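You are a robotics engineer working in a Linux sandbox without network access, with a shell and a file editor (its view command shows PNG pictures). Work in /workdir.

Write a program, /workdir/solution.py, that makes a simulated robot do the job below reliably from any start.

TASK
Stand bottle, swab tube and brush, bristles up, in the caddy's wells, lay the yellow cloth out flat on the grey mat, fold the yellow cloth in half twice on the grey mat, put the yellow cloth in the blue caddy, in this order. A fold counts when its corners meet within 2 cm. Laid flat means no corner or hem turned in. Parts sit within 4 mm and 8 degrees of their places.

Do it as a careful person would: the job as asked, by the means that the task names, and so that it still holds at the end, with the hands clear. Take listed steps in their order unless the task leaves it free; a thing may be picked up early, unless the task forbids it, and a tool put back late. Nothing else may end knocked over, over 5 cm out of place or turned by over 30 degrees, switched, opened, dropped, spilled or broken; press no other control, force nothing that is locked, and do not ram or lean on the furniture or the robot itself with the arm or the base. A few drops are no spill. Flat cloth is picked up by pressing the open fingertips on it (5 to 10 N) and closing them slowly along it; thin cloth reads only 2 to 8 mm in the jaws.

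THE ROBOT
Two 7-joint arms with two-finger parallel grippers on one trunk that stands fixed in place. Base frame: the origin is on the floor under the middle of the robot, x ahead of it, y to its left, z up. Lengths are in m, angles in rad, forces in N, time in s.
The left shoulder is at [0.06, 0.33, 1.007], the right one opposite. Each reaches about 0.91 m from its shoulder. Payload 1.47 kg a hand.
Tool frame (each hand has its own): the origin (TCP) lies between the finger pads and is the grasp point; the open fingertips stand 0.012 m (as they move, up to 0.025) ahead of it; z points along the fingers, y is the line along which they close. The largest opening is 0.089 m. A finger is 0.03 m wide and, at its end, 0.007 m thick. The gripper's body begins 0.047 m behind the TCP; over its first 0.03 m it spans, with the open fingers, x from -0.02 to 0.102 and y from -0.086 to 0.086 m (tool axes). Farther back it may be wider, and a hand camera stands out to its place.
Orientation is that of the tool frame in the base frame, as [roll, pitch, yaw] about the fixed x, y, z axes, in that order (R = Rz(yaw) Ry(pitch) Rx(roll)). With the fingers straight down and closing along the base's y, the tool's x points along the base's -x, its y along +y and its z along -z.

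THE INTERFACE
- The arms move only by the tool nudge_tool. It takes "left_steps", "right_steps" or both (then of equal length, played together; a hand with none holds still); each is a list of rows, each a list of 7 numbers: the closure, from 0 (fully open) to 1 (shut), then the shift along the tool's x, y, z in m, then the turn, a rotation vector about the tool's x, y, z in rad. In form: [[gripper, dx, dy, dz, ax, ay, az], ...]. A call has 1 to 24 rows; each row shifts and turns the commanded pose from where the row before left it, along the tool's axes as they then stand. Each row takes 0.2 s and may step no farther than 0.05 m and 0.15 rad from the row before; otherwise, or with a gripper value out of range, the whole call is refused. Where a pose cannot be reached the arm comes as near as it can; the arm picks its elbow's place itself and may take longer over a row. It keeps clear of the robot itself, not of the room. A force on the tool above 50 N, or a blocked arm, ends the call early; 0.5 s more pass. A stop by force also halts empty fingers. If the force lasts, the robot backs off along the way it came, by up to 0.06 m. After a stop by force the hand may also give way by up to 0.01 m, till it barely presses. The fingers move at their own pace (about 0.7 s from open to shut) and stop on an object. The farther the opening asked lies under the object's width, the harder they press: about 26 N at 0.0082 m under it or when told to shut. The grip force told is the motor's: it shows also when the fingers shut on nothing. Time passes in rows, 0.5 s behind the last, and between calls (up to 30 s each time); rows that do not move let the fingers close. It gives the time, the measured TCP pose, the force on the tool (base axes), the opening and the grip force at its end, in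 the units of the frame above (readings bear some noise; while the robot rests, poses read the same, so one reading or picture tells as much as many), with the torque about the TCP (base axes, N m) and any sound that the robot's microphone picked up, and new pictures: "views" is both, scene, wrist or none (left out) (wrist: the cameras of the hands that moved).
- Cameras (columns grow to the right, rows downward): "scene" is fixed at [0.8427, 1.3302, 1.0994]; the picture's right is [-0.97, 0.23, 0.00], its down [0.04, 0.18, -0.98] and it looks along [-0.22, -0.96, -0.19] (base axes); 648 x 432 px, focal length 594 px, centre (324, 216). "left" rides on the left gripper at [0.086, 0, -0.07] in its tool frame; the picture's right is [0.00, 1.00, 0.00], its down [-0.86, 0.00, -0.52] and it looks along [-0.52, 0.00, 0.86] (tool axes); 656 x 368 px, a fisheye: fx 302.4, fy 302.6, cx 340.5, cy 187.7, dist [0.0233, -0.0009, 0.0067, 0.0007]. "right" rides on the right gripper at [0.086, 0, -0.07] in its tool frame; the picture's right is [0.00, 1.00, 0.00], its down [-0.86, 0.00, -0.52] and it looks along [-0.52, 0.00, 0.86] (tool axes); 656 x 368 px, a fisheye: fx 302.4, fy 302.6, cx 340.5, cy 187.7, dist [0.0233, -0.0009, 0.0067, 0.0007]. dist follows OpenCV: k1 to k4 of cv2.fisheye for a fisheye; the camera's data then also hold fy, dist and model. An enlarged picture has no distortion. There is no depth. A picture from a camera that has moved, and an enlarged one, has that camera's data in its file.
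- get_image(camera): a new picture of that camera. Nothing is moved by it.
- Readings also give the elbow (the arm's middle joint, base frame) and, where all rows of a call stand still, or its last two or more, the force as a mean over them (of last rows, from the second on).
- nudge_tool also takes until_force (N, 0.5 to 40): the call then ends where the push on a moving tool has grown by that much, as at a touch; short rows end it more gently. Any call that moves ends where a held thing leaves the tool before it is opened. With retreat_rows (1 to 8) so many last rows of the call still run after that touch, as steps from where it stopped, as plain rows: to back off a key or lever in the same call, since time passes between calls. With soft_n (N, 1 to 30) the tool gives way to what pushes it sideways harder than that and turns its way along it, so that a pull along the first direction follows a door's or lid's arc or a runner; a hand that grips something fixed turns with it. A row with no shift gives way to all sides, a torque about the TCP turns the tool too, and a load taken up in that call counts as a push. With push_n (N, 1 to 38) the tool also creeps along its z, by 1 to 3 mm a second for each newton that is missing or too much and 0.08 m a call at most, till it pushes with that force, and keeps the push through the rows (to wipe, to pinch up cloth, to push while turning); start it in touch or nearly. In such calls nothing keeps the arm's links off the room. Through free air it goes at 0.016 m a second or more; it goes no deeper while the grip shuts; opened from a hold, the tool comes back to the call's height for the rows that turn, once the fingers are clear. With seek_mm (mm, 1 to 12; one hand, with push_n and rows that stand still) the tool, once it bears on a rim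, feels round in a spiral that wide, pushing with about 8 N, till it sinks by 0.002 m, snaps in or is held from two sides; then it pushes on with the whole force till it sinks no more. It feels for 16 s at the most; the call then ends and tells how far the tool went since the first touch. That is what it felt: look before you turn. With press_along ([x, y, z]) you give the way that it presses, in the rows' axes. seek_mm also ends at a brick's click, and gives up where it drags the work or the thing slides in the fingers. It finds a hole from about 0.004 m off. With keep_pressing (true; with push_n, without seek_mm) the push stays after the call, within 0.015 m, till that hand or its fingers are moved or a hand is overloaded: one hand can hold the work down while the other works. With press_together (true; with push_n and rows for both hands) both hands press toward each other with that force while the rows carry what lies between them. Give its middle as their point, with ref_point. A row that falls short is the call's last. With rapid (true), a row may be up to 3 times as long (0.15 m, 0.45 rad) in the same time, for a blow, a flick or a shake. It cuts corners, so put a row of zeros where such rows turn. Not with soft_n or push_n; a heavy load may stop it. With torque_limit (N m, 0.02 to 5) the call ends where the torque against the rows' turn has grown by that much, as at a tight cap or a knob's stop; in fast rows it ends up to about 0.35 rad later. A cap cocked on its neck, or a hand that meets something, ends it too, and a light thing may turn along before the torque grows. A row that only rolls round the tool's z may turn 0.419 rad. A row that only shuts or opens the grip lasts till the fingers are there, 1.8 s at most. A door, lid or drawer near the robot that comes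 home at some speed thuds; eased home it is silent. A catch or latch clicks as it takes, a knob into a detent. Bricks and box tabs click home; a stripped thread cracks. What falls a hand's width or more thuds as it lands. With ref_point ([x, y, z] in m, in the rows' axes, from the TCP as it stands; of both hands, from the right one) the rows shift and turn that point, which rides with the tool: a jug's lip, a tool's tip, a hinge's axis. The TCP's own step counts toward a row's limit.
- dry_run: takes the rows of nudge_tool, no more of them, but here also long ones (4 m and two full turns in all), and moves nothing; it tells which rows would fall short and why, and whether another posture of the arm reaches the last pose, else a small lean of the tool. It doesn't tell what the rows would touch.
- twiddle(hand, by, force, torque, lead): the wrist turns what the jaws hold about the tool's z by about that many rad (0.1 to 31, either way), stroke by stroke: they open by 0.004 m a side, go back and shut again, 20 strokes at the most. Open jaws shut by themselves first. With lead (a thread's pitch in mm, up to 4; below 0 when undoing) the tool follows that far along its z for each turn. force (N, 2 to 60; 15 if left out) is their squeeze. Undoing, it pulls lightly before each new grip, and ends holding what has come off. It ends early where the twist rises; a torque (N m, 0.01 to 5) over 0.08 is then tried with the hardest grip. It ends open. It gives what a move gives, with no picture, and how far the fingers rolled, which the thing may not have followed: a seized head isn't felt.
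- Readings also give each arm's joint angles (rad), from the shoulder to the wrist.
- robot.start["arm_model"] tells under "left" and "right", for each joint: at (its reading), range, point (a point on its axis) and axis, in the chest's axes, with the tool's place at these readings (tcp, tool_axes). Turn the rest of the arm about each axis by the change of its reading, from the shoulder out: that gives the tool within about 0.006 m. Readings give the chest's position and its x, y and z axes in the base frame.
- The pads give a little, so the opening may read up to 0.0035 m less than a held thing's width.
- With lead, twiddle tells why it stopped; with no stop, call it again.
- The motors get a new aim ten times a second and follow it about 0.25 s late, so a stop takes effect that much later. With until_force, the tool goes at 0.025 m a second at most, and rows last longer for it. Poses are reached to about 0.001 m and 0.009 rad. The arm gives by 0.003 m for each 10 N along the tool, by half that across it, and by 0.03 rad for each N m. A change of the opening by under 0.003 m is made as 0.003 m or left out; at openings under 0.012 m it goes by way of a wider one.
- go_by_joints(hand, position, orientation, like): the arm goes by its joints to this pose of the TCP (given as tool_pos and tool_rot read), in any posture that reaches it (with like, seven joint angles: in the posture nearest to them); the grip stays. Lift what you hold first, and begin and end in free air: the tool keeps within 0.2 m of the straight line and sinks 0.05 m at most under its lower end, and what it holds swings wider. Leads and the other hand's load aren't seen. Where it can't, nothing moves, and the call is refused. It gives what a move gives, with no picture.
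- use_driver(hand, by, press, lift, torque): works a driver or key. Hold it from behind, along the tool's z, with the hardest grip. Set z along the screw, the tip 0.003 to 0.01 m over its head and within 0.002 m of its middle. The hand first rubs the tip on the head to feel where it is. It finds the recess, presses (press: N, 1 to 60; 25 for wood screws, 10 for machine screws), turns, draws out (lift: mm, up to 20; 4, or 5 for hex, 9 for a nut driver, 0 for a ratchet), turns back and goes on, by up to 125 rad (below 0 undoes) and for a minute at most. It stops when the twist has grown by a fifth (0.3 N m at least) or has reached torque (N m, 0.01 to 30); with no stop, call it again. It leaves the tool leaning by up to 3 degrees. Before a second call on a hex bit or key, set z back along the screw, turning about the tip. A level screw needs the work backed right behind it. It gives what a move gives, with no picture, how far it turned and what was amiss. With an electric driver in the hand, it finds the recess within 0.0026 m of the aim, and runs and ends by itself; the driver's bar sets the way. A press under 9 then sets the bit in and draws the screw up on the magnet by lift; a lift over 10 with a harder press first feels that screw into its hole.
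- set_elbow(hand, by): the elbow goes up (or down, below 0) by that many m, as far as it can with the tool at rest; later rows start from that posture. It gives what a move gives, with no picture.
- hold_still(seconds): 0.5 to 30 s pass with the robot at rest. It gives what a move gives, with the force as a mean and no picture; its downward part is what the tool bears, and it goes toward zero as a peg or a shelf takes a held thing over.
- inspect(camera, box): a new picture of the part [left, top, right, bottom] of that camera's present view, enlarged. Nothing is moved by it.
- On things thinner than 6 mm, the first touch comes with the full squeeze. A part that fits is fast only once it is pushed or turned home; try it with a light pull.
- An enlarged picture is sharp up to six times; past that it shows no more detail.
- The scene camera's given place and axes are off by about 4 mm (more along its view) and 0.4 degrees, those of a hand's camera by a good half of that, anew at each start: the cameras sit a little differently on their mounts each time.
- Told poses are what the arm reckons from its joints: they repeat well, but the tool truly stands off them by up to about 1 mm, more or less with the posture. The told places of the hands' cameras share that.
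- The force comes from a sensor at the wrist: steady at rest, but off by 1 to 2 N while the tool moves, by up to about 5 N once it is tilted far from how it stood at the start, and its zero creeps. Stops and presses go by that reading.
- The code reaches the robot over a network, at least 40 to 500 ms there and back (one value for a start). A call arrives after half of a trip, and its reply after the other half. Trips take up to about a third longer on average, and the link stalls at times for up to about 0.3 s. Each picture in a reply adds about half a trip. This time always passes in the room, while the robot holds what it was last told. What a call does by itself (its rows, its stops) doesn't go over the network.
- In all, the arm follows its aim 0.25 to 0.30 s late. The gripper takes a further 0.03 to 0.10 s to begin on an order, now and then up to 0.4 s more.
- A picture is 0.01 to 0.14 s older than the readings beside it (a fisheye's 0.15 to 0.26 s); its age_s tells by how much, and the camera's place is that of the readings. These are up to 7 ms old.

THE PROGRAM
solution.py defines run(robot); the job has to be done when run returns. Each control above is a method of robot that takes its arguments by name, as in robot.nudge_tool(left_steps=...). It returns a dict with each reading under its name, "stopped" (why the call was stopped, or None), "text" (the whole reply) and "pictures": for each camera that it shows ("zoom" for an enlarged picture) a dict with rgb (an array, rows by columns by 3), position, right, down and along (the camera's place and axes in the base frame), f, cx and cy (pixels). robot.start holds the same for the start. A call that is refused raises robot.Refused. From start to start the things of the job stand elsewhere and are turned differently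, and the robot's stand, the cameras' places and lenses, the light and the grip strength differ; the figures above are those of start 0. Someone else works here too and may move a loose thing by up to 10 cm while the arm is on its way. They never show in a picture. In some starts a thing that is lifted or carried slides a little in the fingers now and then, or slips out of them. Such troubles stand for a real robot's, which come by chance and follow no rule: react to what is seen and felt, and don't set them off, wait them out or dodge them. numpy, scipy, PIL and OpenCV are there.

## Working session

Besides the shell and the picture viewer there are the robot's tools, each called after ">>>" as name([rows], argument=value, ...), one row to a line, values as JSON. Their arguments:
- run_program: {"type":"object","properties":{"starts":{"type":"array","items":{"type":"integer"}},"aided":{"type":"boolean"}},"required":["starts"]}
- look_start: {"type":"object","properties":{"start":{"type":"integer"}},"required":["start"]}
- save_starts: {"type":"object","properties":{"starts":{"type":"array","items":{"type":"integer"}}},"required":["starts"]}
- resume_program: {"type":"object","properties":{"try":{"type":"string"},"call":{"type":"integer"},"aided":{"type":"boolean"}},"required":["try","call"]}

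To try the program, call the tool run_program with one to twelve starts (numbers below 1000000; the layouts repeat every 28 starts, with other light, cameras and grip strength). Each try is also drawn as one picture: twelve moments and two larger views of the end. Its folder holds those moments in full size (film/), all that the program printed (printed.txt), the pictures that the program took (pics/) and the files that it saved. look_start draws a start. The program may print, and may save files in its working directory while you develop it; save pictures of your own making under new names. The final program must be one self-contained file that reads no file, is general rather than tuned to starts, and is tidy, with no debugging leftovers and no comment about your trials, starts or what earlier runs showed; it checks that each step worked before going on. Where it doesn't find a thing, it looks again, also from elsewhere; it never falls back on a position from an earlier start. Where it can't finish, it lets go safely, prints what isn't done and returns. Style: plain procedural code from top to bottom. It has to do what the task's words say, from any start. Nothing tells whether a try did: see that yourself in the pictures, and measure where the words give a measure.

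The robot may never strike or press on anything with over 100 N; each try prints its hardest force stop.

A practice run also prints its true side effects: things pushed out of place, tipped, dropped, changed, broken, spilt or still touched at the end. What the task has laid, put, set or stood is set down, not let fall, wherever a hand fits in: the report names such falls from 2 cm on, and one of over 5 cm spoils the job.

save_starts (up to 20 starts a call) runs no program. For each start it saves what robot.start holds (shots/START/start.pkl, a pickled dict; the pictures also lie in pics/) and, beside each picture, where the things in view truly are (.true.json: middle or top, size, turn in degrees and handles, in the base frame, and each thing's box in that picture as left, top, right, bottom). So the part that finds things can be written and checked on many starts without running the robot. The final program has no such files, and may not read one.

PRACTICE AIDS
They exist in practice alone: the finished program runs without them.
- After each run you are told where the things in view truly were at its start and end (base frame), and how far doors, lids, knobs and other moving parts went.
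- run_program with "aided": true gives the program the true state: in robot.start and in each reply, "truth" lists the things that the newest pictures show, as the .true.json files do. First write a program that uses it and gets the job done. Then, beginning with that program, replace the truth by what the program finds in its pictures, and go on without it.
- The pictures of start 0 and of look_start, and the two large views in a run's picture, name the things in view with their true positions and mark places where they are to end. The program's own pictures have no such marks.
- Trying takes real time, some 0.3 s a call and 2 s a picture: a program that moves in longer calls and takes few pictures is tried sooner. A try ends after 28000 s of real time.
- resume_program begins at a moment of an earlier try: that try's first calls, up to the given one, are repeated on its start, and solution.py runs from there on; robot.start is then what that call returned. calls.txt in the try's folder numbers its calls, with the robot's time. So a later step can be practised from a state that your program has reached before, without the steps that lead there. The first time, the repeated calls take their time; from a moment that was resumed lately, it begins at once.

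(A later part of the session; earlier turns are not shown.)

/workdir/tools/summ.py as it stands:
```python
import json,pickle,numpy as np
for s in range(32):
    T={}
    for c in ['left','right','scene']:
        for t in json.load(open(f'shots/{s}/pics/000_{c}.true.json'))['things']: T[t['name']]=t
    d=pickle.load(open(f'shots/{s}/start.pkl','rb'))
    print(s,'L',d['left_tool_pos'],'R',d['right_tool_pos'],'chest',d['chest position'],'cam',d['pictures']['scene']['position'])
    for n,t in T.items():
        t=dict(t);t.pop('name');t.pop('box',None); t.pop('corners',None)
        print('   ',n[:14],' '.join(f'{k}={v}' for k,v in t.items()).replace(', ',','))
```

View /workdir/out/m_left0.jpg

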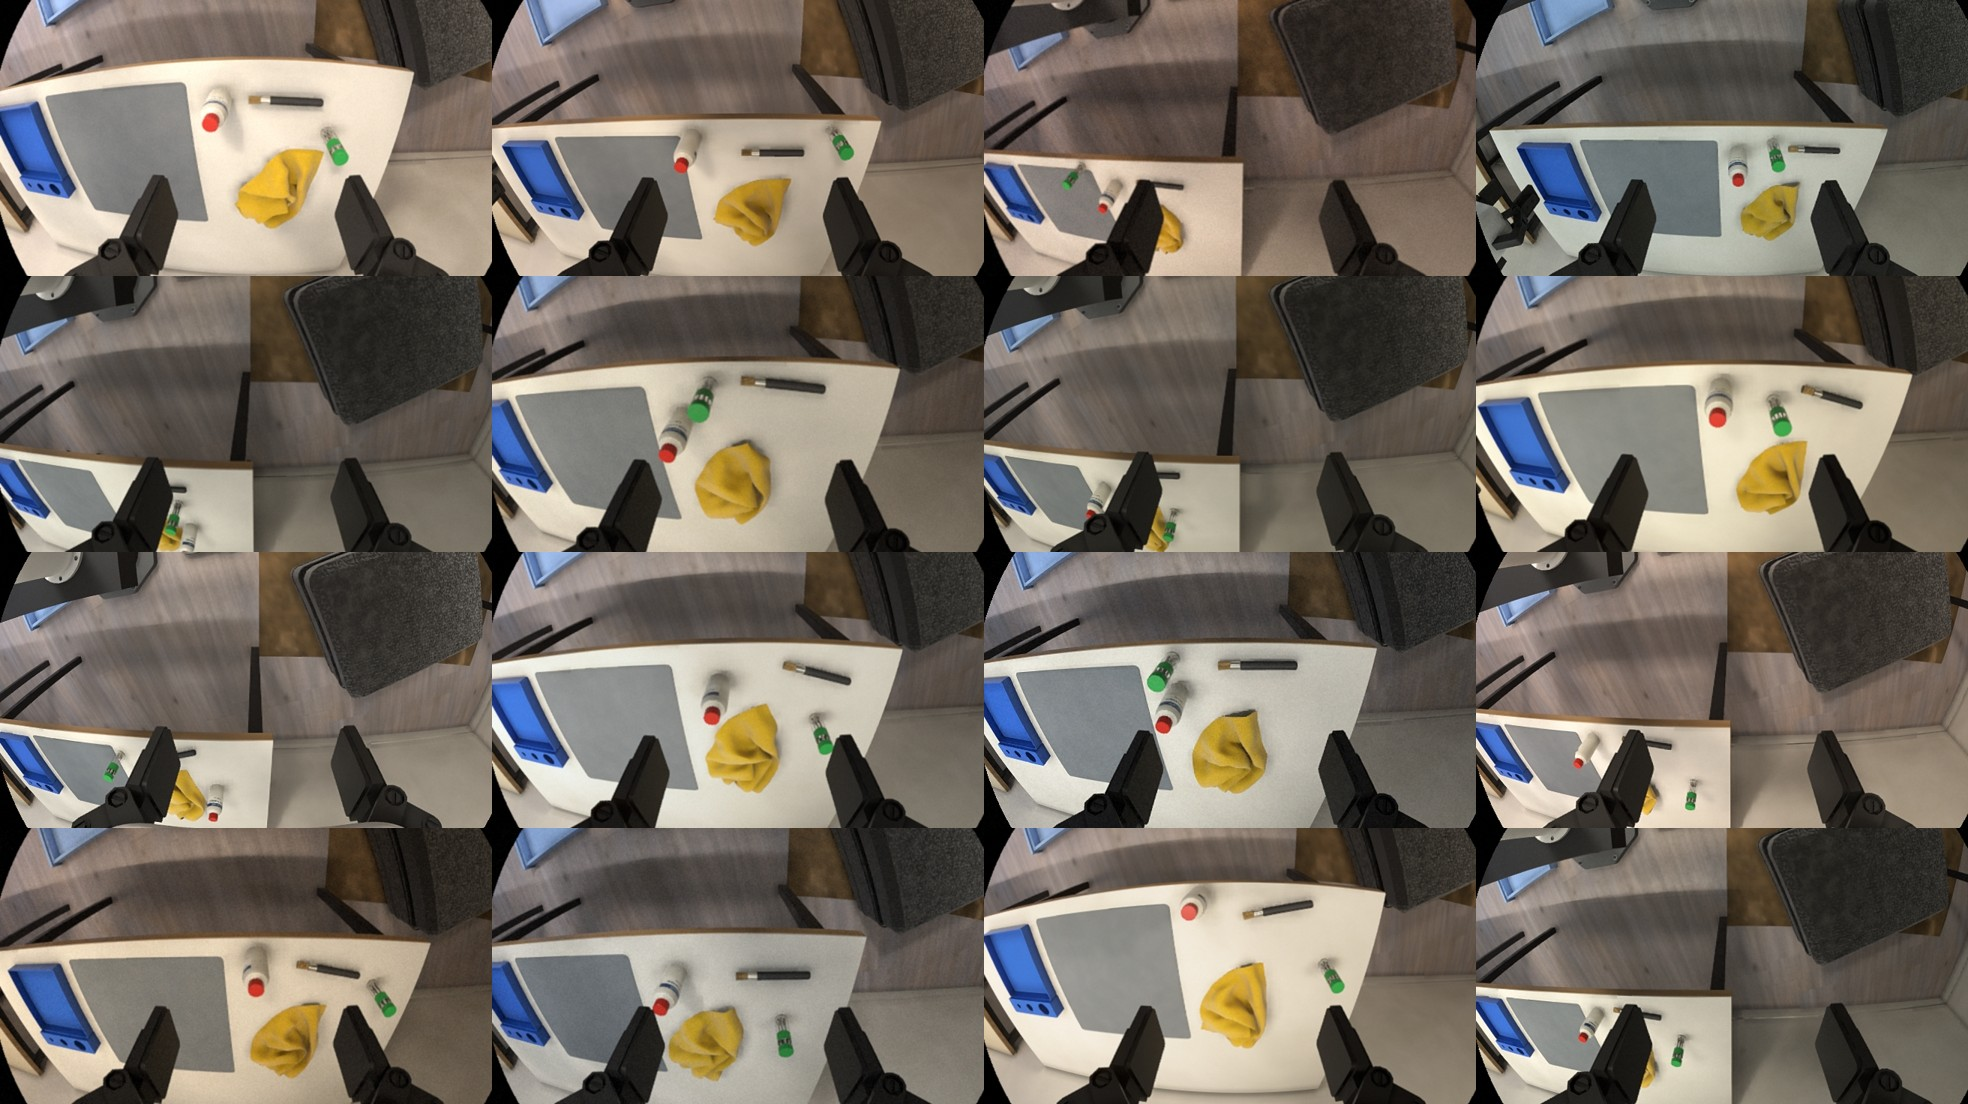

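```bash
cd /workdir; python3 tools/summ.py | sed -n '120,200p' | cut -c1-150 | sed 's/size=[^ ]*//; s/foot_top_z.*//'
```

```text
17 L [0.2539, 0.6799, 1.073] R [0.391, -0.0254, 1.0856] chest [0.0, 0.0, 1.007] cam [0.95   1.0919 1.3039]
    flux cleaner b centre=[0.534,0.322,0.79]  yaw=-93.0 tilt=0 
    swab tube centre=[0.685,0.515,0.784]  yaw=132.0 tilt=0 
    flux brush centre=[0.545,0.502,0.747]  yaw=-174.0 tilt=90 
    yellow cloth centre=[0.791,0.38,0.758] top_z=0.793 own_corners=[[0.821,0.419,0.741],[0.863,0.35,0.759],[0.851,0.314,0.761],[0.666,0.437,0.741]] li
    grey mat top=[0.71,0.08,0.742]  yaw=-90.0
    blue caddy top=[0.647,-0.24,0.744]  yaw=-90.0
18 L [0.4611, 0.4372, 1.0333] R [0.4625, -0.019, 0.9905] chest [0.0001, 0.0001, 1.0071] cam [ 0.3926 -1.1394  1.1527]
    flux cleaner b centre=[0.556,0.297,0.79]  yaw=-89.0 tilt=0 
    swab tube centre=[0.547,0.369,0.784]  yaw=-97.0 tilt=0 
    flux brush centre=[0.661,0.536,0.747]  yaw=154.0 tilt=90 
    yellow cloth centre=[0.791,0.41,0.757] top_z=0.79 own_corners=[[0.809,0.454,0.741],[0.878,0.397,0.741],[0.861,0.352,0.76],[0.651,0.439,0.741]] lie
    grey mat top=[0.71,0.08,0.742]  yaw=-90.0
    blue caddy centre=[0.675,-0.24,0.76]  yaw=-90.0 tilt=0 
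19 L [0.2543, 0.6806, 1.0174] R [0.4596, -0.0561, 0.9874] chest [-0.0, -0.0, 1.0069] cam [0.6637 1.1792 1.2199]
    flux cleaner b centre=[0.567,0.319,0.79]  yaw=-39.0 tilt=0 
    swab tube centre=[0.614,0.52,0.784]  yaw=-151.0 tilt=0 
    flux brush centre=[0.562,0.501,0.747]  yaw=175.0 tilt=90 
    yellow cloth centre=[0.752,0.379,0.758] top_z=0.793 own_corners=[[0.773,0.412,0.741],[0.834,0.347,0.742],[0.796,0.315,0.759],[0.623,0.445,0.741]] 
    grey mat top=[0.71,0.08,0.742]  yaw=-90.0
    blue caddy centre=[0.675,-0.24,0.76]  yaw=-90.0 tilt=0 
20 L [0.3411, 0.3124, 1.1128] R [0.5456, -0.0498, 1.0449] chest [-0.0001, -0.0002, 1.007] cam [0.1519 0.8815 1.1828]
    flux cleaner b centre=[0.569,0.31,0.79]  yaw=80.0 tilt=0 
    swab tube centre=[0.545,0.384,0.784]  yaw=-84.0 tilt=0 
    flux brush centre=[0.545,0.483,0.747]  yaw=-168.0 tilt=90 
    yellow cloth centre=[0.749,0.373,0.76] top_z=0.797 own_corners=[[0.779,0.406,0.741],[0.839,0.322,0.759],[0.807,0.309,0.748],[0.627,0.417,0.741]] l
    grey mat top=[0.71,0.08,0.742]  yaw=-90.0
    blue caddy centre=[0.675,-0.24,0.76]  yaw=-90.0 tilt=0 
21 L [0.4699, 0.4354, 0.9962] R [0.3904, -0.0275, 1.0501] chest [-0.0002, -0.0002, 1.0072] cam [0.5993 0.9853 1.2895]
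    flux cleaner b centre=[0.544,0.303,0.79]  yaw=-148.0 tilt=0 
    swab tube centre=[0.524,0.404,0.784]  yaw=0.0 tilt=0 
    flux brush centre=[0.562,0.514,0.747]  yaw=-175.0 tilt=90 
    yellow cloth centre=[0.754,0.369,0.758] top_z=0.805 own_corners=[[0.78,0.403,0.741],[0.832,0.339,0.753],[0.798,0.313,0.786],[0.642,0.447,0.741]] l
    grey mat top=[0.71,0.08,0.742]  yaw=-90.0
    blue caddy top=[0.647,-0.24,0.744]  yaw=-90.0
22 L [0.38, 0.3777, 1.0905] R [0.3864, -0.0625, 1.0659] chest [0.0001, -0.0, 1.0068] cam [0.6173 1.0125 1.066 ]
    flux cleaner b centre=[0.509,0.312,0.79]  yaw=45.0 tilt=0 
    swab tube centre=[0.691,0.524,0.784]  yaw=52.0 tilt=0 
    flux brush centre=[0.538,0.463,0.747]  yaw=176.0 tilt=90 
    yellow cloth centre=[0.779,0.403,0.757] top_z=0.786 own_corners=[[0.805,0.424,0.741],[0.87,0.33,0.741],[0.835,0.332,0.75],[0.646,0.465,0.741]] lie
    grey mat top=[0.71,0.08,0.742]  yaw=-90.0
    blue caddy top=[0.647,-0.24,0.744]  yaw=-90.0
23 L [0.4395, 0.4521, 1.0944] R [0.4626, -0.0078, 1.0638] chest [-0.0002, 0.0002, 1.007] cam [0.9159 0.9494 1.2674]
    flux cleaner b centre=[0.543,0.302,0.79]  yaw=-72.0 tilt=0 
    swab tube centre=[0.636,0.575,0.784]  yaw=-17.0 tilt=0 
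    flux brush centre=[0.567,0.484,0.747]  yaw=-176.0 tilt=90 
    yellow cloth centre=[0.769,0.402,0.759] top_z=0.792 own_corners=[[0.804,0.424,0.741],[0.843,0.36,0.757],[0.829,0.351,0.785],[0.643,0.467,0.741]] l
    grey mat top=[0.71,0.08,0.742]  yaw=-90.0
    blue caddy top=[0.647,-0.24,0.744]  yaw=-90.0
24 L [0.4004, 0.291, 1.0836] R [0.3875, -0.0549, 1.0894] chest [-0.0001, 0.0002, 1.007] cam [0.3977 0.9878 1.0522]
    flux cleaner b centre=[0.565,0.314,0.79]  yaw=-106.0 tilt=0 
    swab tube centre=[0.511,0.212,0.784]  yaw=-12.0 tilt=0 
    flux brush centre=[0.533,0.47,0.747]  yaw=-174.0 tilt=90 
    yellow cloth centre=[0.753,0.368,0.757] top_z=0.79 own_corners=[[0.784,0.403,0.742],[0.826,0.334,0.758],[0.806,0.304,0.763],[0.622,0.431,0.741]] l
    grey mat top=[0.71,0.08,0.742]  yaw=-90.0
    blue caddy top=[0.647,-0.24,0.744]  yaw=-90.0
25 L [0.4156, 0.3541, 1.0584] R [0.4617, -0.0304, 0.9986] chest [-0.0002, 0.0003, 1.0071] cam [0.1453 0.8841 1.0835]
    flux cleaner b centre=[0.532,0.28,0.791]  yaw=68.0 tilt=3 
    swab tube centre=[0.58,0.344,0.784]  yaw=62.0 tilt=0 
    flux brush centre=[0.567,0.467,0.747]  yaw=174.0 tilt=90 
    yellow cloth centre=[0.749,0.443,0.756] top_z=0.788 own_corners=[[0.778,0.458,0.743],[0.824,0.393,0.749],[0.794,0.364,0.777],[0.623,0.519,0.741]] 
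    grey mat top=[0.71,0.08,0.742]  yaw=-90.0
    blue caddy centre=[0.675,-0.24,0.76]  yaw=-90.0 tilt=0 
26 L [0.4569, 0.4478, 1.0329] R [0.4624, -0.0151, 1.1235] chest [0.0, -0.0, 1.0069] cam [ 0.3901 -0.7677  1.2154]
    flux cleaner b centre=[0.568,0.313,0.79]  yaw=82.0 tilt=0 
    swab tube centre=[0.747,0.508,0.784]  yaw=-48.0 tilt=0 
    flux brush centre=[0.543,0.429,0.747]  yaw=-174.0 tilt=90 
    yellow cloth centre=[0.723,0.397,0.756] top_z=0.792 own_corners=[[0.773,0.429,0.741],[0.76,0.319,0.748],[0.754,0.293,0.741],[0.608,0.445,0.741]] l
    grey mat top=[0.71,0.08,0.742]  yaw=-90.0
    blue caddy top=[0.647,-0.24,0.744]  yaw=-90.0
27 L [0.4782, 0.4113, 1.0826] R [0.4604, -0.0402, 1.0376] chest [-0.0001, 0.0, 1.007] cam [0.1323 0.9429 1.0753]
    flux cleaner b centre=[0.534,0.367,0.79]  yaw=-95.0 tilt=0 
    swab tube centre=[0.728,0.575,0.784]  yaw=118.0 tilt=0 
    flux brush centre=[0.532,0.481,0.747]  yaw=-180.0 tilt=90 
    yellow cloth centre=[0.762,0.438,0.76] top_z=0.796 own_corners=[[0.78,0.469,0.741],[0.833,0.387,0.741],[0.82,0.386,0.777],[0.636,0.482,0.741]] lie
    grey mat top=[0.71,0.13,0.742]  yaw=-90.0
    blue caddy centre=[0.675,-0.19,0.76]  yaw=-90.0 tilt=0 
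28 L [0.4831, 0.3744, 0.9852] R [0.5327, -0.0146, 1.0037] chest [-0.0001, -0.0001, 1.0071] cam [ 0.2191 -0.7276  1.0852]
    flux cleaner b centre=[0.562,0.318,0.79]  yaw=-102.0 tilt=0 
    swab tube centre=[0.628,0.515,0.784]  yaw=-175.0 tilt=0 
    flux brush centre=[0.564,0.432,0.747]  yaw=179.0 tilt=90 
```

View /workdir/out/m_scene0.jpg

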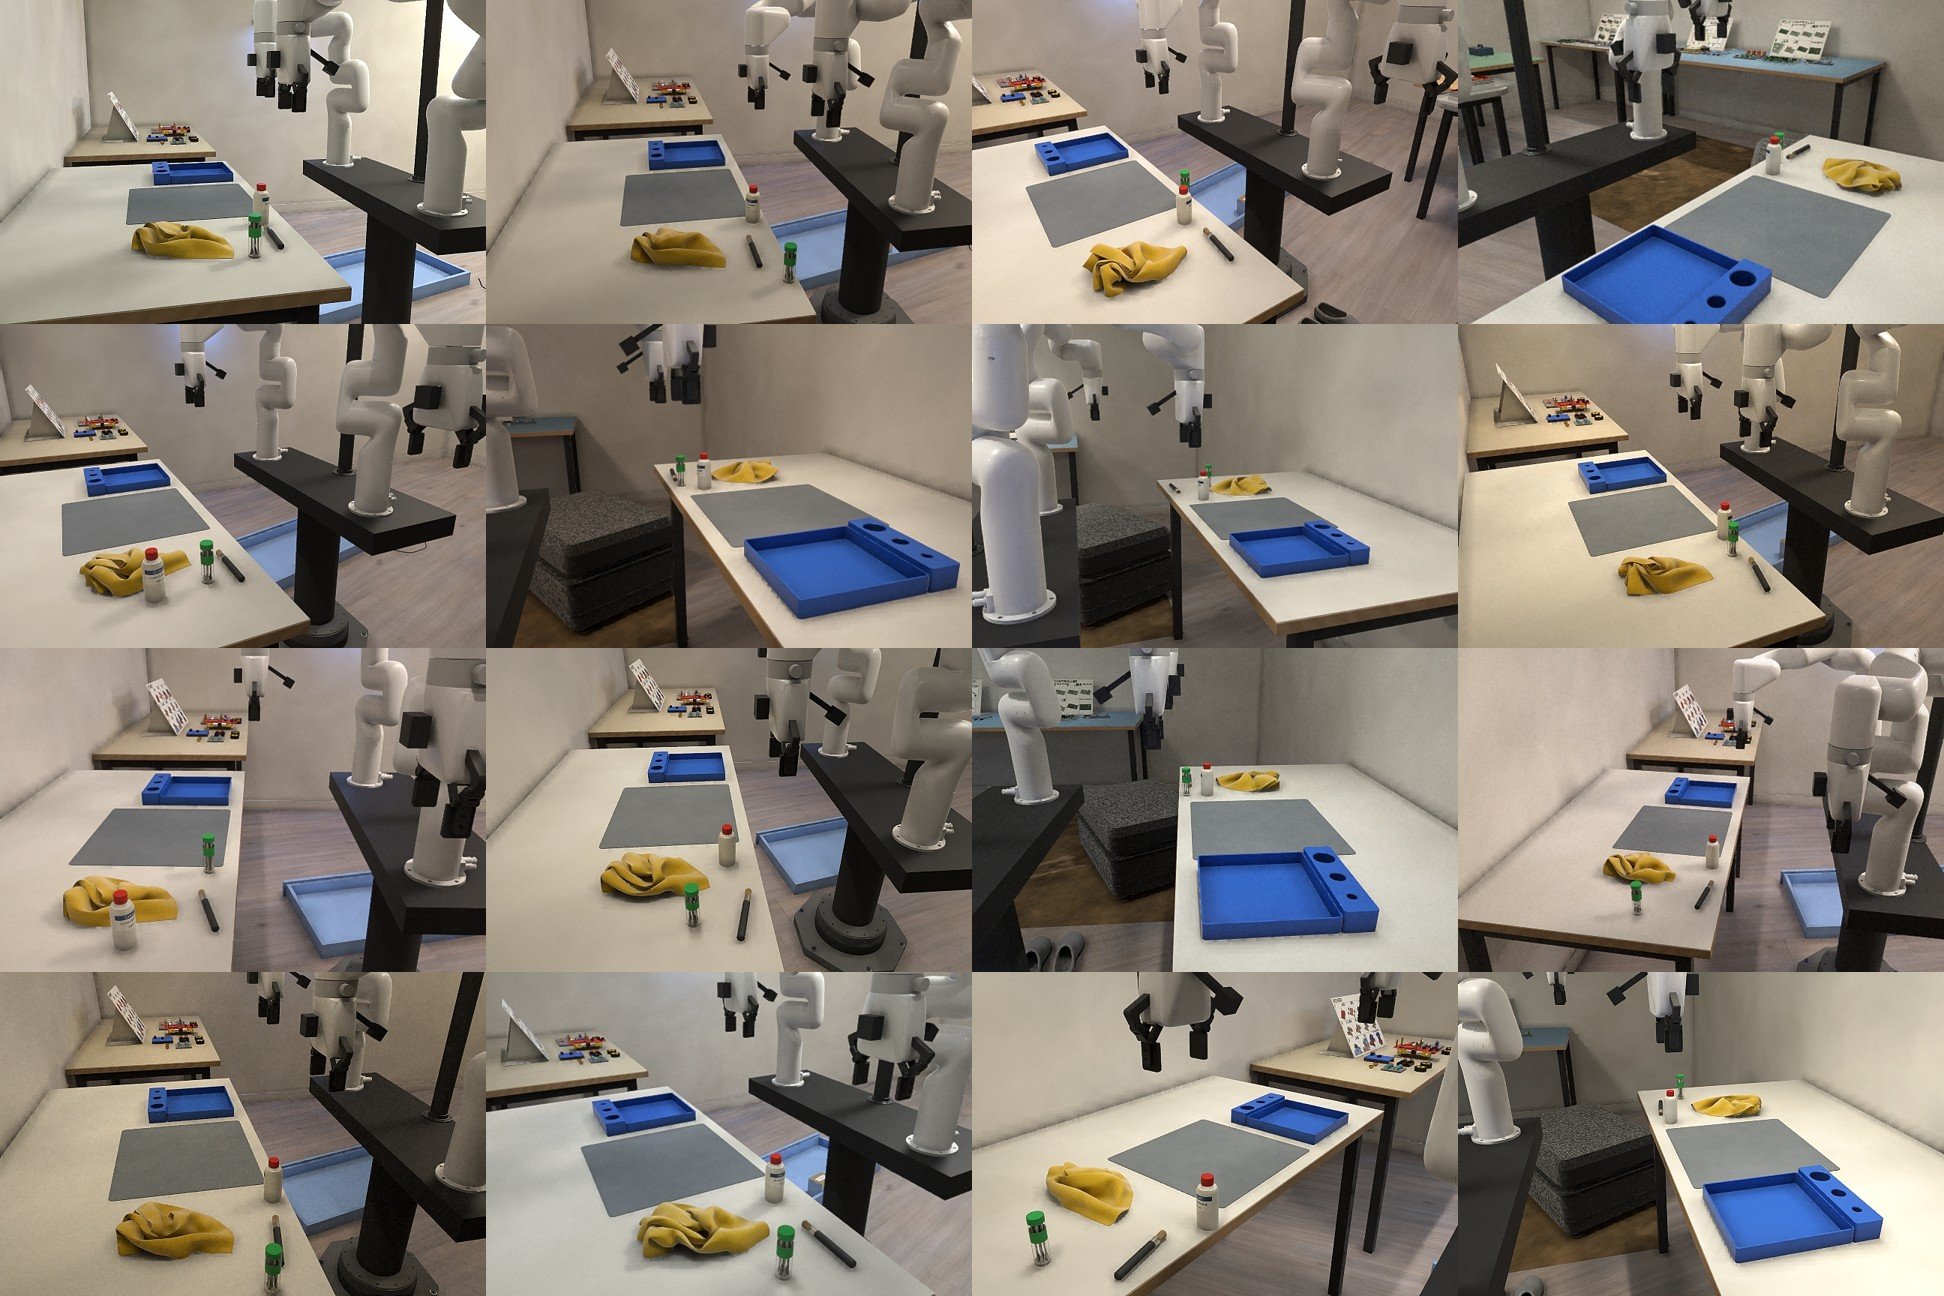

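```bash
cd /workdir; cat > tools/geo.py <<'E'
import numpy as np, cv2, json, pickle
from PIL import Image
def project(cam,P):
    P=np.asarray(P,float); d=P-np.asarray(cam['position'])
    x=d@np.asarray(cam['right']); y=d@np.asarray(cam['down']); z=d@np.asarray(cam['along'])
    if cam.get('model')=='fisheye':
        r=np.hypot(x,y); th=np.arctan2(r,z); k=cam['dist']
        td=th*(1+k[0]*th**2+k[1]*th**4+k[2]*th**6+k[3]*th**8); s=td/np.maximum(r,1e-9)
        return np.stack([cam['cx']+cam['f']*x*s, cam['cy']+cam['fy']*y*s],-1)
    z=np.maximum(z,1e-6)
    return np.stack([cam['cx']+cam['f']*x/z, cam['cy']+cam.get('fy',cam['f'])*y/z],-1)
def ray(cam,uv):
    uv=np.asarray(uv,float)
    a=(uv[...,0]-cam['cx'])/cam['f']; b=(uv[...,1]-cam['cy'])/cam.get('fy',cam['f'])
    if cam.get('model')=='fisheye':
        td=np.hypot(a,b); th=td.copy(); k=cam['dist']
        for _ in range(10): th=td/(1+k[0]*th**2+k[1]*th**4+k[2]*th**6+k[3]*th**8)
        s=np.sin(th)/np.maximum(td,1e-9); v=np.stack([a*s,b*s,np.cos(th)],-1)
    else:
        v=np.stack([a,b,np.ones_like(a)],-1); v/=np.linalg.norm(v,axis=-1,keepdims=True)
    return v@np.array([cam['right'],cam['down'],cam['along']])
def onplane(cam,uv,z):
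    r=ray(cam,uv); p=np.asarray(cam['position']); return p+r*((z-p[2])/r[...,2])[...,None]
def top(cam,z,x0,x1,y0,y1,res):
    xs=np.arange(x0,x1,res); ys=np.arange(y0,y1,res)
    X,Y=np.meshgrid(xs,ys,indexing='ij')
    uv=project(cam,np.stack([X,Y,np.full_like(X,z)],-1)).astype(np.float32)
    return cv2.remap(cam['rgb'],uv[...,0],uv[...,1],cv2.INTER_CUBIC)
def grid(im,x0,y0,res,step=0.1):
    im=im.copy()
    for x in np.arange(np.ceil(x0/step)*step,x0+im.shape[0]*res,step):
        r=int(round((x-x0)/res)); im[r:r+1,::4]=(255,0,0); cv2.putText(im,f'{x:.2f}',(2,r-2),0,0.4,(255,0,0))
    for y in np.arange(np.ceil(y0/step)*step,y0+im.shape[1]*res,step):
        c=int(round((y-y0)/res)); im[::4,c:c+1]=(255,0,0); cv2.putText(im,f'{y:.2f}',(c+2,12),0,0.4,(255,0,0))
    return im
def load(path):
    cam=json.load(open(path.replace('.png','.json'))); cam['rgb']=np.array(Image.open(path).convert('RGB')); return cam
def save(im,path): Image.fromarray(im).save(path)
E
python3 - <<'E'
import sys; sys.path.insert(0,'/workdir/tools')
from geo import *
a=grid(top(load('/workdir/shots/9/pics/000_right.png'),0.741,0.4,1.15,-0.55,0.75,0.001),0.4,-0.55,0.001)
b=grid(top(load('/workdir/shots/3/pics/000_scene.png'),0.78,0.45,0.9,-0.55,0.75,0.001),0.45,-0.55,0.001)
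save(np.vstack([a,b]),'/workdir/out/t.png')
E
```

```text
(no output)
```

View /workdir/out/t.png

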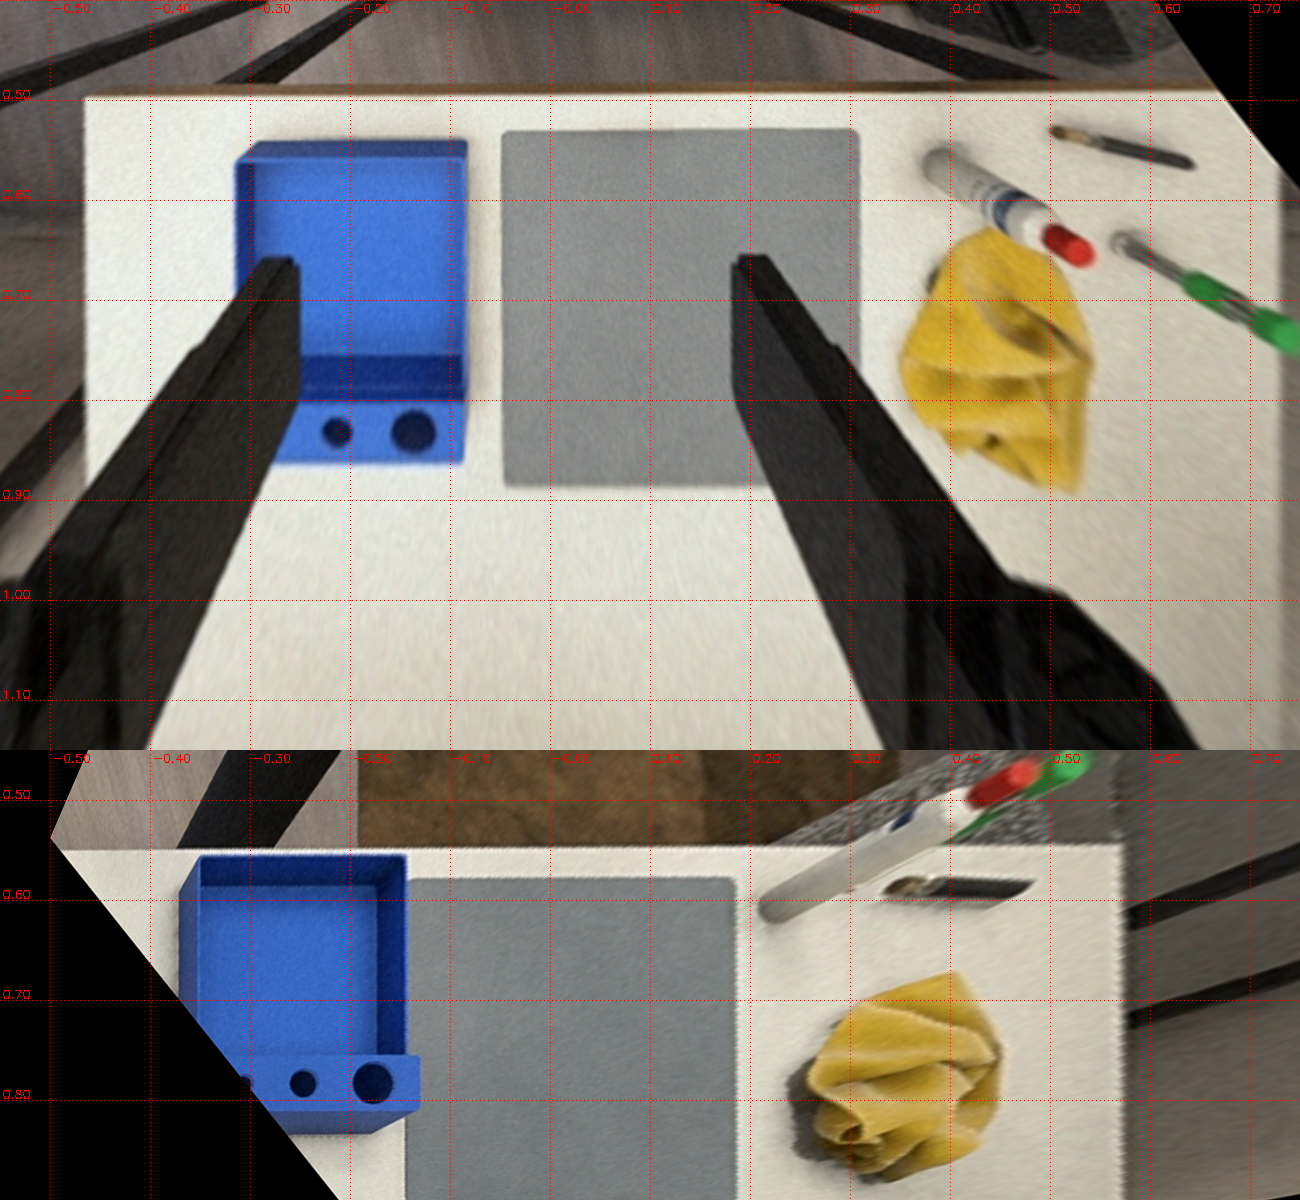

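```bash
cd /workdir; cat > tools/kin.py <<'E'
import numpy as np, pickle
from scipy.spatial.transform import Rotation as Rot
from scipy.optimize import least_squares
MODEL=pickle.load(open('/workdir/shots/0/start.pkl','rb'))['arm_model']
CH=np.array([0,0,1.007])
def rv(v): return Rot.from_rotvec(v).as_matrix()
def fk(hand,q,full=False):
    m=MODEL[hand]; R=np.eye(3); t=np.zeros(3); pts=[]; axs=[]
    for i in range(7):
        a=np.array(m['axis'][i]); a=a/np.linalg.norm(a); p=np.array(m['point'][i])
        pts.append(R@p+t+CH); axs.append(R@a)
        Ri=rv(a*(q[i]-m['at'][i])); t=R@(p-Ri@p)+t; R=R@Ri
    P=R@np.array(m['tcp'])+t+CH; T=R@np.array(m['tool_axes']).T
    return (P,T,np.array(pts),np.array(axs)) if full else (P,T)
def ik(hand,p,R,q0,it=80):
    q=np.array(q0,float); rng=np.array(MODEL[hand]['range'])
    for _ in range(it):
        P,T,pts,axs=fk(hand,q,True)
        e=np.r_[p-P,0.3*Rot.from_matrix(R@T.T).as_rotvec()]
        if np.linalg.norm(e)<1e-4: break
        J=np.vstack([np.cross(axs,P-pts).T,0.3*axs.T])
        dq=J.T@np.linalg.solve(J@J.T+1e-4*np.eye(6),e)
        q=np.clip(q+dq*min(1,0.3/np.abs(dq).max()),rng[:,0]+.03,rng[:,1]-.03)
    return q,np.linalg.norm(e)
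def lean(az,tilt,roll=0):
    # az: direction the fingers lean to; roll 0: camera on the outer/upper side
    return rv([0,0,az])@rv([0,-tilt,0])@np.diag([1.,-1,-1])@rv([0,0,roll])
E
python3 - <<'E'
import sys; sys.path.insert(0,'/workdir/tools')
from kin import *
np.set_printoptions(precision=3,suppress=True)
for h in ['left','right']:
    P,T,pts,axs=fk(h,np.zeros(7),True); print(h,P,T,pts,axs,sep='\n')
for h,sy in [('left',.33),('right',-.33)]:
  for z in [0.755,0.83,0.9,1.05]:
    out=[]
    for tilt in [0,15,30,45,60,75,90]:
        q=np.array([0,0.3,0,1.5,0,1.2,0]); last=None
        for r in np.arange(0.5,0.95,0.005):
            q2,e=ik(h,np.array([0.06+r,sy,z]),lean(0,np.radians(tilt)),q)
            if e>5e-4: break
            q=q2; last=r
        out.append((tilt,round(float(last),3) if last else None))
    print(h,z,out,q)
E
```

```text
left
[-0.041  0.33   1.889]
[[-1. -0. -0.]
 [ 0. -1. -0.]
 [-0. -0.  1.]]
[[ 0.06   0.33   1.007]
 [ 0.06   0.33   1.007]
 [ 0.06   0.33   1.3  ]
 [ 0.112  0.33   1.3  ]
 [ 0.035  0.33   1.643]
 [ 0.035  0.33   1.643]
 [-0.041  0.33   1.74 ]]
[[ 0.  0. -1.]
 [ 0.  1.  0.]
 [-0. -0. -1.]
 [ 0.  1.  0.]
 [-0.  0. -1.]
 [ 0.  1.  0.]
 [ 0.  0. -1.]]
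right
[-0.041 -0.33   1.889]
[[-1. -0. -0.]
 [ 0. -1. -0.]
 [-0. -0.  1.]]
[[ 0.06  -0.33   1.007]
 [ 0.06  -0.33   1.007]
 [ 0.06  -0.33   1.3  ]
 [ 0.113 -0.33   1.3  ]
 [ 0.035 -0.33   1.642]
 [ 0.035 -0.33   1.642]
 [-0.041 -0.33   1.739]]
[[ 0.  0.  1.]
 [ 0.  1.  0.]
 [-0. -0.  1.]
 [ 0.  1. -0.]
 [-0.  0.  1.]
 [ 0.  1.  0.]
 [-0. -0.  1.]]
left 0.755 [(0, 0.725), (15, 0.785), (30, 0.83), (45, 0.86), (60, 0.87), (75, None), (90, None)] [0.  0.3 0.  1.5 0.  1.2 0. ]
left 0.83 [(0, 0.72), (15, 0.785), (30, 0.835), (45, 0.875), (60, 0.89), (75, 0.88), (90, None)] [0.  0.3 0.  1.5 0.  1.2 0. ]
left 0.9 [(0, 0.71), (15, 0.775), (30, 0.835), (45, 0.875), (60, 0.895), (75, 0.895), (90, None)] [0.  0.3 0.  1.5 0.  1.2 0. ]
left 1.05 [(0, 0.655), (15, 0.73), (30, 0.8), (45, 0.855), (60, 0.89), (75, 0.905), (90, 0.895)] [ 0.     1.444 -0.001  0.4    0.001 -0.273  0.   ]
right 0.755 [(0, 0.725), (15, 0.785), (30, 0.83), (45, 0.86), (60, 0.87), (75, None), (90, None)] [0.  0.3 0.  1.5 0.  1.2 0. ]
right 0.83 [(0, 0.72), (15, 0.785), (30, 0.835), (45, 0.875), (60, 0.885), (75, 0.875), (90, None)] [0.  0.3 0.  1.5 0.  1.2 0. ]
right 0.9 [(0, 0.71), (15, 0.775), (30, 0.83), (45, 0.875), (60, 0.895), (75, 0.895), (90, None)] [0.  0.3 0.  1.5 0.  1.2 0. ]
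right 1.05 [(0, 0.655), (15, 0.73), (30, 0.8), (45, 0.855), (60, 0.89), (75, 0.905), (90, 0.895)] [-0.     1.444  0.001  0.4   -0.001 -0.273 -0.   ]
```

```bash
cd /workdir; mkdir -p src; cat > src/base.py <<'E'
import numpy as np
import cv2
from scipy.spatial.transform import Rotation as Rot

np.set_printoptions(precision=4, suppress=True, linewidth=200)
HANDS = ("left", "right")
SHOULDER = {"left": np.array([0.06, 0.33, 1.007]), "right": np.array([0.06, -0.33, 1.007])}
OPEN = 0.089
NOW = {}
GRIP = {}
RIG = {}


def rotv(v):
    return Rot.from_rotvec(v).as_matrix()


def vec(*a):
    return np.hstack(a).astype(float)


def unit(v):
    return np.asarray(v, float) / max(np.linalg.norm(v), 1e-9)


def lean(heading, tilt, roll=0.0):
    """Tool axes with the fingers leaning by tilt toward heading; at roll 0 the camera is on that side."""
    return rotv([0, 0, heading]) @ rotv([0, -tilt, 0]) @ np.diag([1.0, -1, -1]) @ rotv([0, 0, roll])


def begin(robot):
    RIG["robot"] = robot
    RIG["model"] = robot.start.get("arm_model") or RIG.get("model")
    NOW.update(robot.start)
    for h in HANDS:
        GRIP[h] = 0.0 if NOW[h + "_gripper_force"] < 5 and NOW[h + "_gripper_width"] > 0.08 else (1.0 if NOW[h + "_gripper_force"] > 5 else 1 - NOW[h + "_gripper_width"] / OPEN)


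def call(name, **args):
    reply = getattr(RIG["robot"], name)(**args)
    NOW.update(reply)
    return reply


def pose(hand):
    return np.array(NOW[hand + "_tool_pos"], float), Rot.from_euler("xyz", NOW[hand + "_tool_rot"]).as_matrix()


def joints(hand):
    return np.array(NOW[hand + "_joint angles"], float)


def width(hand):
    return NOW[hand + "_gripper_width"]


def force(hand):
    return np.array(NOW[hand + "_ft_force"], float)


def forward(hand, q):
    m = RIG["model"][hand]
    R, t, points, axes = np.eye(3), np.zeros(3), [], []
    chest = vec(0, 0, 1.007)
    for i in range(7):
        a, p = unit(m["axis"][i]), np.array(m["point"][i])
        points.append(R @ p + t + chest)
        axes.append(R @ a)
        Ri = rotv(a * (q[i] - m["at"][i]))
        t, R = R @ (p - Ri @ p) + t, R @ Ri
    return R @ np.array(m["tcp"]) + t + chest, R @ np.array(m["tool_axes"]).T, np.array(points), np.array(axes)


def inverse(hand, p, R, q=None):
    limits = np.array(RIG["model"][hand]["range"])
    if q is None:
        d = p - SHOULDER[hand]
        q = vec(np.arctan2(d[1], d[0]) * RIG["model"][hand]["axis"][0][2], 0.6, 0, 1.3, 0, 0.9, 0)
        _, T, _, axes = forward(hand, q)
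        q[6] = np.arctan2(np.cross(T[:, 0], R[:, 0]) @ axes[6], T[:, 0] @ R[:, 0])
    for _ in range(80):
        P, T, points, axes = forward(hand, q)
        err = vec(p - P, 0.3 * Rot.from_matrix(R @ T.T).as_rotvec())
        if np.linalg.norm(err) < 2e-4:
            break
        J = np.vstack([np.cross(axes, P - points).T, 0.3 * axes.T])
        dq = J.T @ np.linalg.solve(J @ J.T + 1e-4 * np.eye(6), err)
        q = np.clip(q + dq * min(1, 0.3 / np.abs(dq).max()), limits[:, 0] + 0.05, limits[:, 1] - 0.05)
    return q, np.linalg.norm(err)


def swing(hand, p, R):
    q, err = inverse(hand, p, R)
    return call("go_by_joints", hand=hand, position=[float(v) for v in p],
                orientation=[float(v) for v in Rot.from_matrix(R).as_euler("xyz")], like=[float(v) for v in q])


def move(paths, step=0.04, turn=0.13, rest=0, **options):
    """paths: hand -> list of (position, axes[, closure]); the hands pass their n-th poses together."""
    at = {h: pose(h) for h in paths}
    rows = {h: [] for h in paths}
    for k in range(max(len(v) for v in paths.values())):
        goal = {h: paths[h][min(k, len(paths[h]) - 1)] for h in paths}
        spin = {h: Rot.from_matrix(at[h][1].T @ goal[h][1]).as_rotvec() for h in paths}
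        n = int(max(max(np.linalg.norm(goal[h][0] - at[h][0]) / step, np.linalg.norm(spin[h]) / turn) for h in paths)) + 1
        for h in paths:
            p, R = at[h]
            g0, g1 = GRIP[h], (goal[h][2] if len(goal[h]) > 2 else GRIP[h])
            for i in range(n):
                rows[h].append([g0 + (g1 - g0) * (i + 1) / n, *(R.T @ (goal[h][0] - p) / n), *(spin[h] / n)])
                R = R @ rotv(spin[h] / n)
            at[h], GRIP[h] = (np.array(goal[h][0], float), R), g1
    for h in paths:
        rows[h] += [[GRIP[h], 0, 0, 0, 0, 0, 0]] * rest
    return play(rows, **options)


def play(rows, **options):
    total = len(next(iter(rows.values())))
    size = int(np.ceil(total / np.ceil(total / 24)))
    for k in range(0, total, size):
        part = {h + "_steps": [[float(v) for v in r] for r in rows[h][k:k + size]] for h in rows}
        reply = call("nudge_tool", **part, **options)
        if reply["stopped"]:
            break
    return reply


def go(hand, p, R=None, grip=None, **options):
    return move({hand: [(np.array(p, float), pose(hand)[1] if R is None else R, GRIP[hand] if grip is None else grip)]}, **options)


def jaws(hand, closure, rows=1, **options):
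    g0, GRIP[hand] = GRIP[hand], closure
    return play({hand: [[g0 + (closure - g0) * (i + 1) / rows, 0, 0, 0, 0, 0, 0] for i in range(rows)]}, **options)


def picture(camera):
    return call("get_image", camera=camera)["pictures"][camera]


def zoom(camera, box):
    return call("inspect", camera=camera, box=[int(v) for v in box])["pictures"]["zoom"]


def project(cam, P):
    d = np.asarray(P, float) - cam["position"]
    x, y, z = d @ cam["right"], d @ cam["down"], d @ cam["along"]
    if cam.get("model") == "fisheye":
        r = np.hypot(x, y)
        a = np.arctan2(r, z)
        s = a * np.polyval([*cam["dist"][::-1], 1], a * a) / np.maximum(r, 1e-9)
    else:
        s = 1 / np.maximum(z, 1e-6)
    return np.stack([cam["cx"] + cam["f"] * x * s, cam["cy"] + cam.get("fy", cam["f"]) * y * s], -1)
E
cat > src/dev.py <<'E'


import pickle as _pk, time as _tm
RIG["model"] = _pk.loads(%r)


def show(tag, hand=None):
    s = f"[{NOW['time']:.1f}] {tag} stop={NOW.get('stopped')}"
    for h in ([hand] if hand else HANDS):
        s += f" | {h[0]} p={pose(h)[0]} w={width(h):.4f} gf={NOW[h+'_gripper_force']} F={force(h)}"
    print(s)


def truth(name):
    for t in NOW.get("truth", []) or []:
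        if name in t["name"]:
            return t
E
cat > tools/build.py <<'E'
import sys,pickle
model=pickle.load(open('/workdir/shots/0/start.pkl','rb'))['arm_model']
out=''
for f in sys.argv[1:]:
    s=open(f'/workdir/src/{f}.py').read()
    if f=='dev': s=s.replace('%r',repr(pickle.dumps(model)),1)
    out+=s+'\n\n'
open('/workdir/solution.py','w').write(out.rstrip()+'\n')
compile(out,'solution.py','exec')
E
cat > src/e1.py <<'E'
def run(robot):
    begin(robot)
    print(robot.start.get('truth'))
    t=_tm.time()
    r=swing('right',vec(0.70,-0.24,0.98),lean(0.1,0.5)); show('swing','right'); print(r['text'], _tm.time()-t)
    picture('right')
    z=zoom('right',[240,60,440,172]); print({k:(v if k!='rgb' else v.shape) for k,v in z.items()})
    r=go('right',vec(0.80,-0.24,0.88),lean(0.1,0.5)); show('go','right'); print(r['text'], _tm.time()-t)
    picture('right')
    r=swing('left',vec(0.74,0.40,0.95),lean(0.1,0.5)); show('swing','left')
    picture('left')
    r=go('left',vec(0.57,0.40,0.92),lean(0.1,0.5)); show('go','left')
    picture('left')
    zoom('left',[140,60,540,284])
    r=go('right',vec(0.62,0.0,0.88),lean(0.5,0.0)); show('go','right')
    r=go('right',vec(0.62,0.0,0.78),lean(0.5,0.0)); show('go','right')
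    r=go('right',vec(0.62,0.0,0.74),until_force=4,step=0.004); show('touch open','right'); print(r['text'])
    r=go('right',vec(0.62,0.0,0.78),grip=1); show('go','right')
    r=go('right',vec(0.62,0.0,0.74),until_force=4,step=0.004); show('touch shut','right')
    picture('scene'); picture('right')
    r=go('right',vec(0.62,0.0,0.78),grip=0.5); show('go','right')
    r=go('right',vec(0.62,0.0,0.74),until_force=4,step=0.004); show('touch half','right')
    r=go('right',vec(0.62,0.0,0.78),grip=0.75); show('go','right')
    r=go('right',vec(0.62,0.0,0.74),until_force=4,step=0.004); show('touch 3/4','right')
    r=go('right',vec(0.62,0.0,0.88)); show('go','right')
    print(_tm.time()-t)
E
python3 tools/build.py base dev e1
```

```text
(no output)
```

>>> run_program(starts=[0], aided=true)

```text
start 0: the program ran to its end; ended at 28 s after 22 calls; force stops 0; side effects: none; picture: runs/003_start0/film.png
truly, at the start (base frame, m): flux cleaner bottle middle [0.562, 0.318, 0.79], turned -102.0 degrees; swab tube middle [0.628, 0.515, 0.784], turned -175.0 degrees; flux brush middle [0.564, 0.432, 0.747], turned 179.0 degrees; yellow cloth middle [0.785, 0.421, 0.758], its own corners [[0.817, 0.442, 0.745], [0.848, 0.362, 0.761], [0.834, 0.355, 0.769], [0.673, 0.517, 0.741]], 29% lying open; grey mat top [0.71, 0.08, 0.742], turned -90.0 degrees; blue caddy top [0.647, -0.24, 0.744], turned -90.0 degrees
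truly, at the end (base frame, m): flux cleaner bottle middle [0.562, 0.318, 0.79], turned -102.0 degrees; swab tube middle [0.628, 0.515, 0.784], turned -175.0 degrees; flux brush middle [0.564, 0.432, 0.747], turned 179.0 degrees; yellow cloth middle [0.785, 0.421, 0.758], its own corners [[0.817, 0.442, 0.745], [0.848, 0.362, 0.761], [0.834, 0.355, 0.769], [0.673, 0.517, 0.741]], 29% lying open; grey mat top [0.71, 0.08, 0.742], turned -90.0 degrees; blue caddy top [0.647, -0.24, 0.744], turned -90.0 degrees; blue caddy middle [0.675, -0.24, 0.76], turned -90.0 degrees
=0.0 F=[ 0.2 -0.3  0.1]
[14.3] go stop=None | r p=[0.6195 0.     0.8801] w=0.0887 gf=0.1 F=[-0.3  0.1  0. ]
[15.8] go stop=None | r p=[ 0.6196 -0.0005  0.7801] w=0.0887 gf=0.0 F=[ 0.   0.1 -0.1]
[18.2] touch open stop=stopped in row 9 (right hand): the force on the tool changed by as much as was asked; the commanded pose now lies on the row's line, as far along as the tool got | r p=[0.621  0.     0.7544] w=0.0887 gf=0.0 F=[-0.3  0.   0.5]
time: 18.2
left_tool_pos: [0.5703, 0.4001, 0.92]
left_tool_rot: [3.135, -0.501, 0.103]
left_ft_force: [-0.1, -0.2, -0.1]
left_moment: [0.04, -0.02, 0.0]
left_gripper_width: 0.0887
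left_gripper_force: 0.0
left_joint angles: [-0.148, -0.035, 0.016, 2.438, 0.093, 0.237, -0.117]
left_elbow: [0.1021, 0.3351, 1.302]
right_tool_pos: [0.621, 0.0, 0.7544]
right_tool_rot: [-3.141, 0.005, 0.497]
right_ft_force: [-0.3, 0.0, 0.5]
right_moment: [0.02, -0.06, 0.0]
right_gripper_width: 0.0887
right_gripper_force: 0.0
right_joint angles: [0.471, 0.883, 0.086, 1.358, -0.082, 0.909, 0.079]
right_elbow: [0.2892, -0.2078, 1.1532]
right joints allow a turn about the tool's z of: [3.316, -3.491]
chest position: [-0.0, -0.0001, 1.007]
chest axes: [[1.0, 0.0, 0.0], [0.0, 1.0, 0.0], [0.0, 0.0, 1.0]]
stopped in row 9 (right hand): the force on the tool changed by as much as was asked; the commanded pose now lies on the row's line, as far along as the tool got
[19.7] go stop=None | r p=[0.6193 0.     0.7797] w=0.0000 gf=17.2 F=[-0.3 -0.1 -0.2]
[21.4] touch shut stop=stopped in row 6 (right hand): the force on the tool changed by as much as was asked; the commanded pose now lies on the row's line, as far along as the tool got | r p=[0.6202 0.0006 0.7666] w=0.0000 gf=17.1 F=[0.  0.  0.4]
[22.6] go stop=None | r p=[ 0.6196 -0.0016  0.7794] w=0.0445 gf=0.0 F=[-0.4 -0.2 -0.4]
[24.3] touch half stop=stopped in row 6 (right hand): the force on the tool changed by as much as was asked; the commanded pose now lies on the row's line, as far along as the tool got | r p=[0.6201 0.     0.7658] w=0.0445 gf=0.0 F=[-0.1  0.   0.6]
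[25.2] go stop=None | r p=[ 0.6195 -0.0001  0.7795] w=0.0225 gf=0.0 F=[-0.3 -0.1 -0.1]
[27.0] touch 3/4 stop=stopped in row 6 (right hand): the force on the tool changed by as much as was asked; the commanded pose now lies on the row's line, as far along as the tool got | r p=[ 0.6197 -0.0001  0.7672] w=0.0225 gf=0.1 F=[-0.4 -0.1  0.8]
[28.2] go stop=None | r p=[0.6195 0.0004 0.8793] w=0.0225 gf=0.1 F=[-0.7 -0.1 -0.2]
44.095197439193726
```

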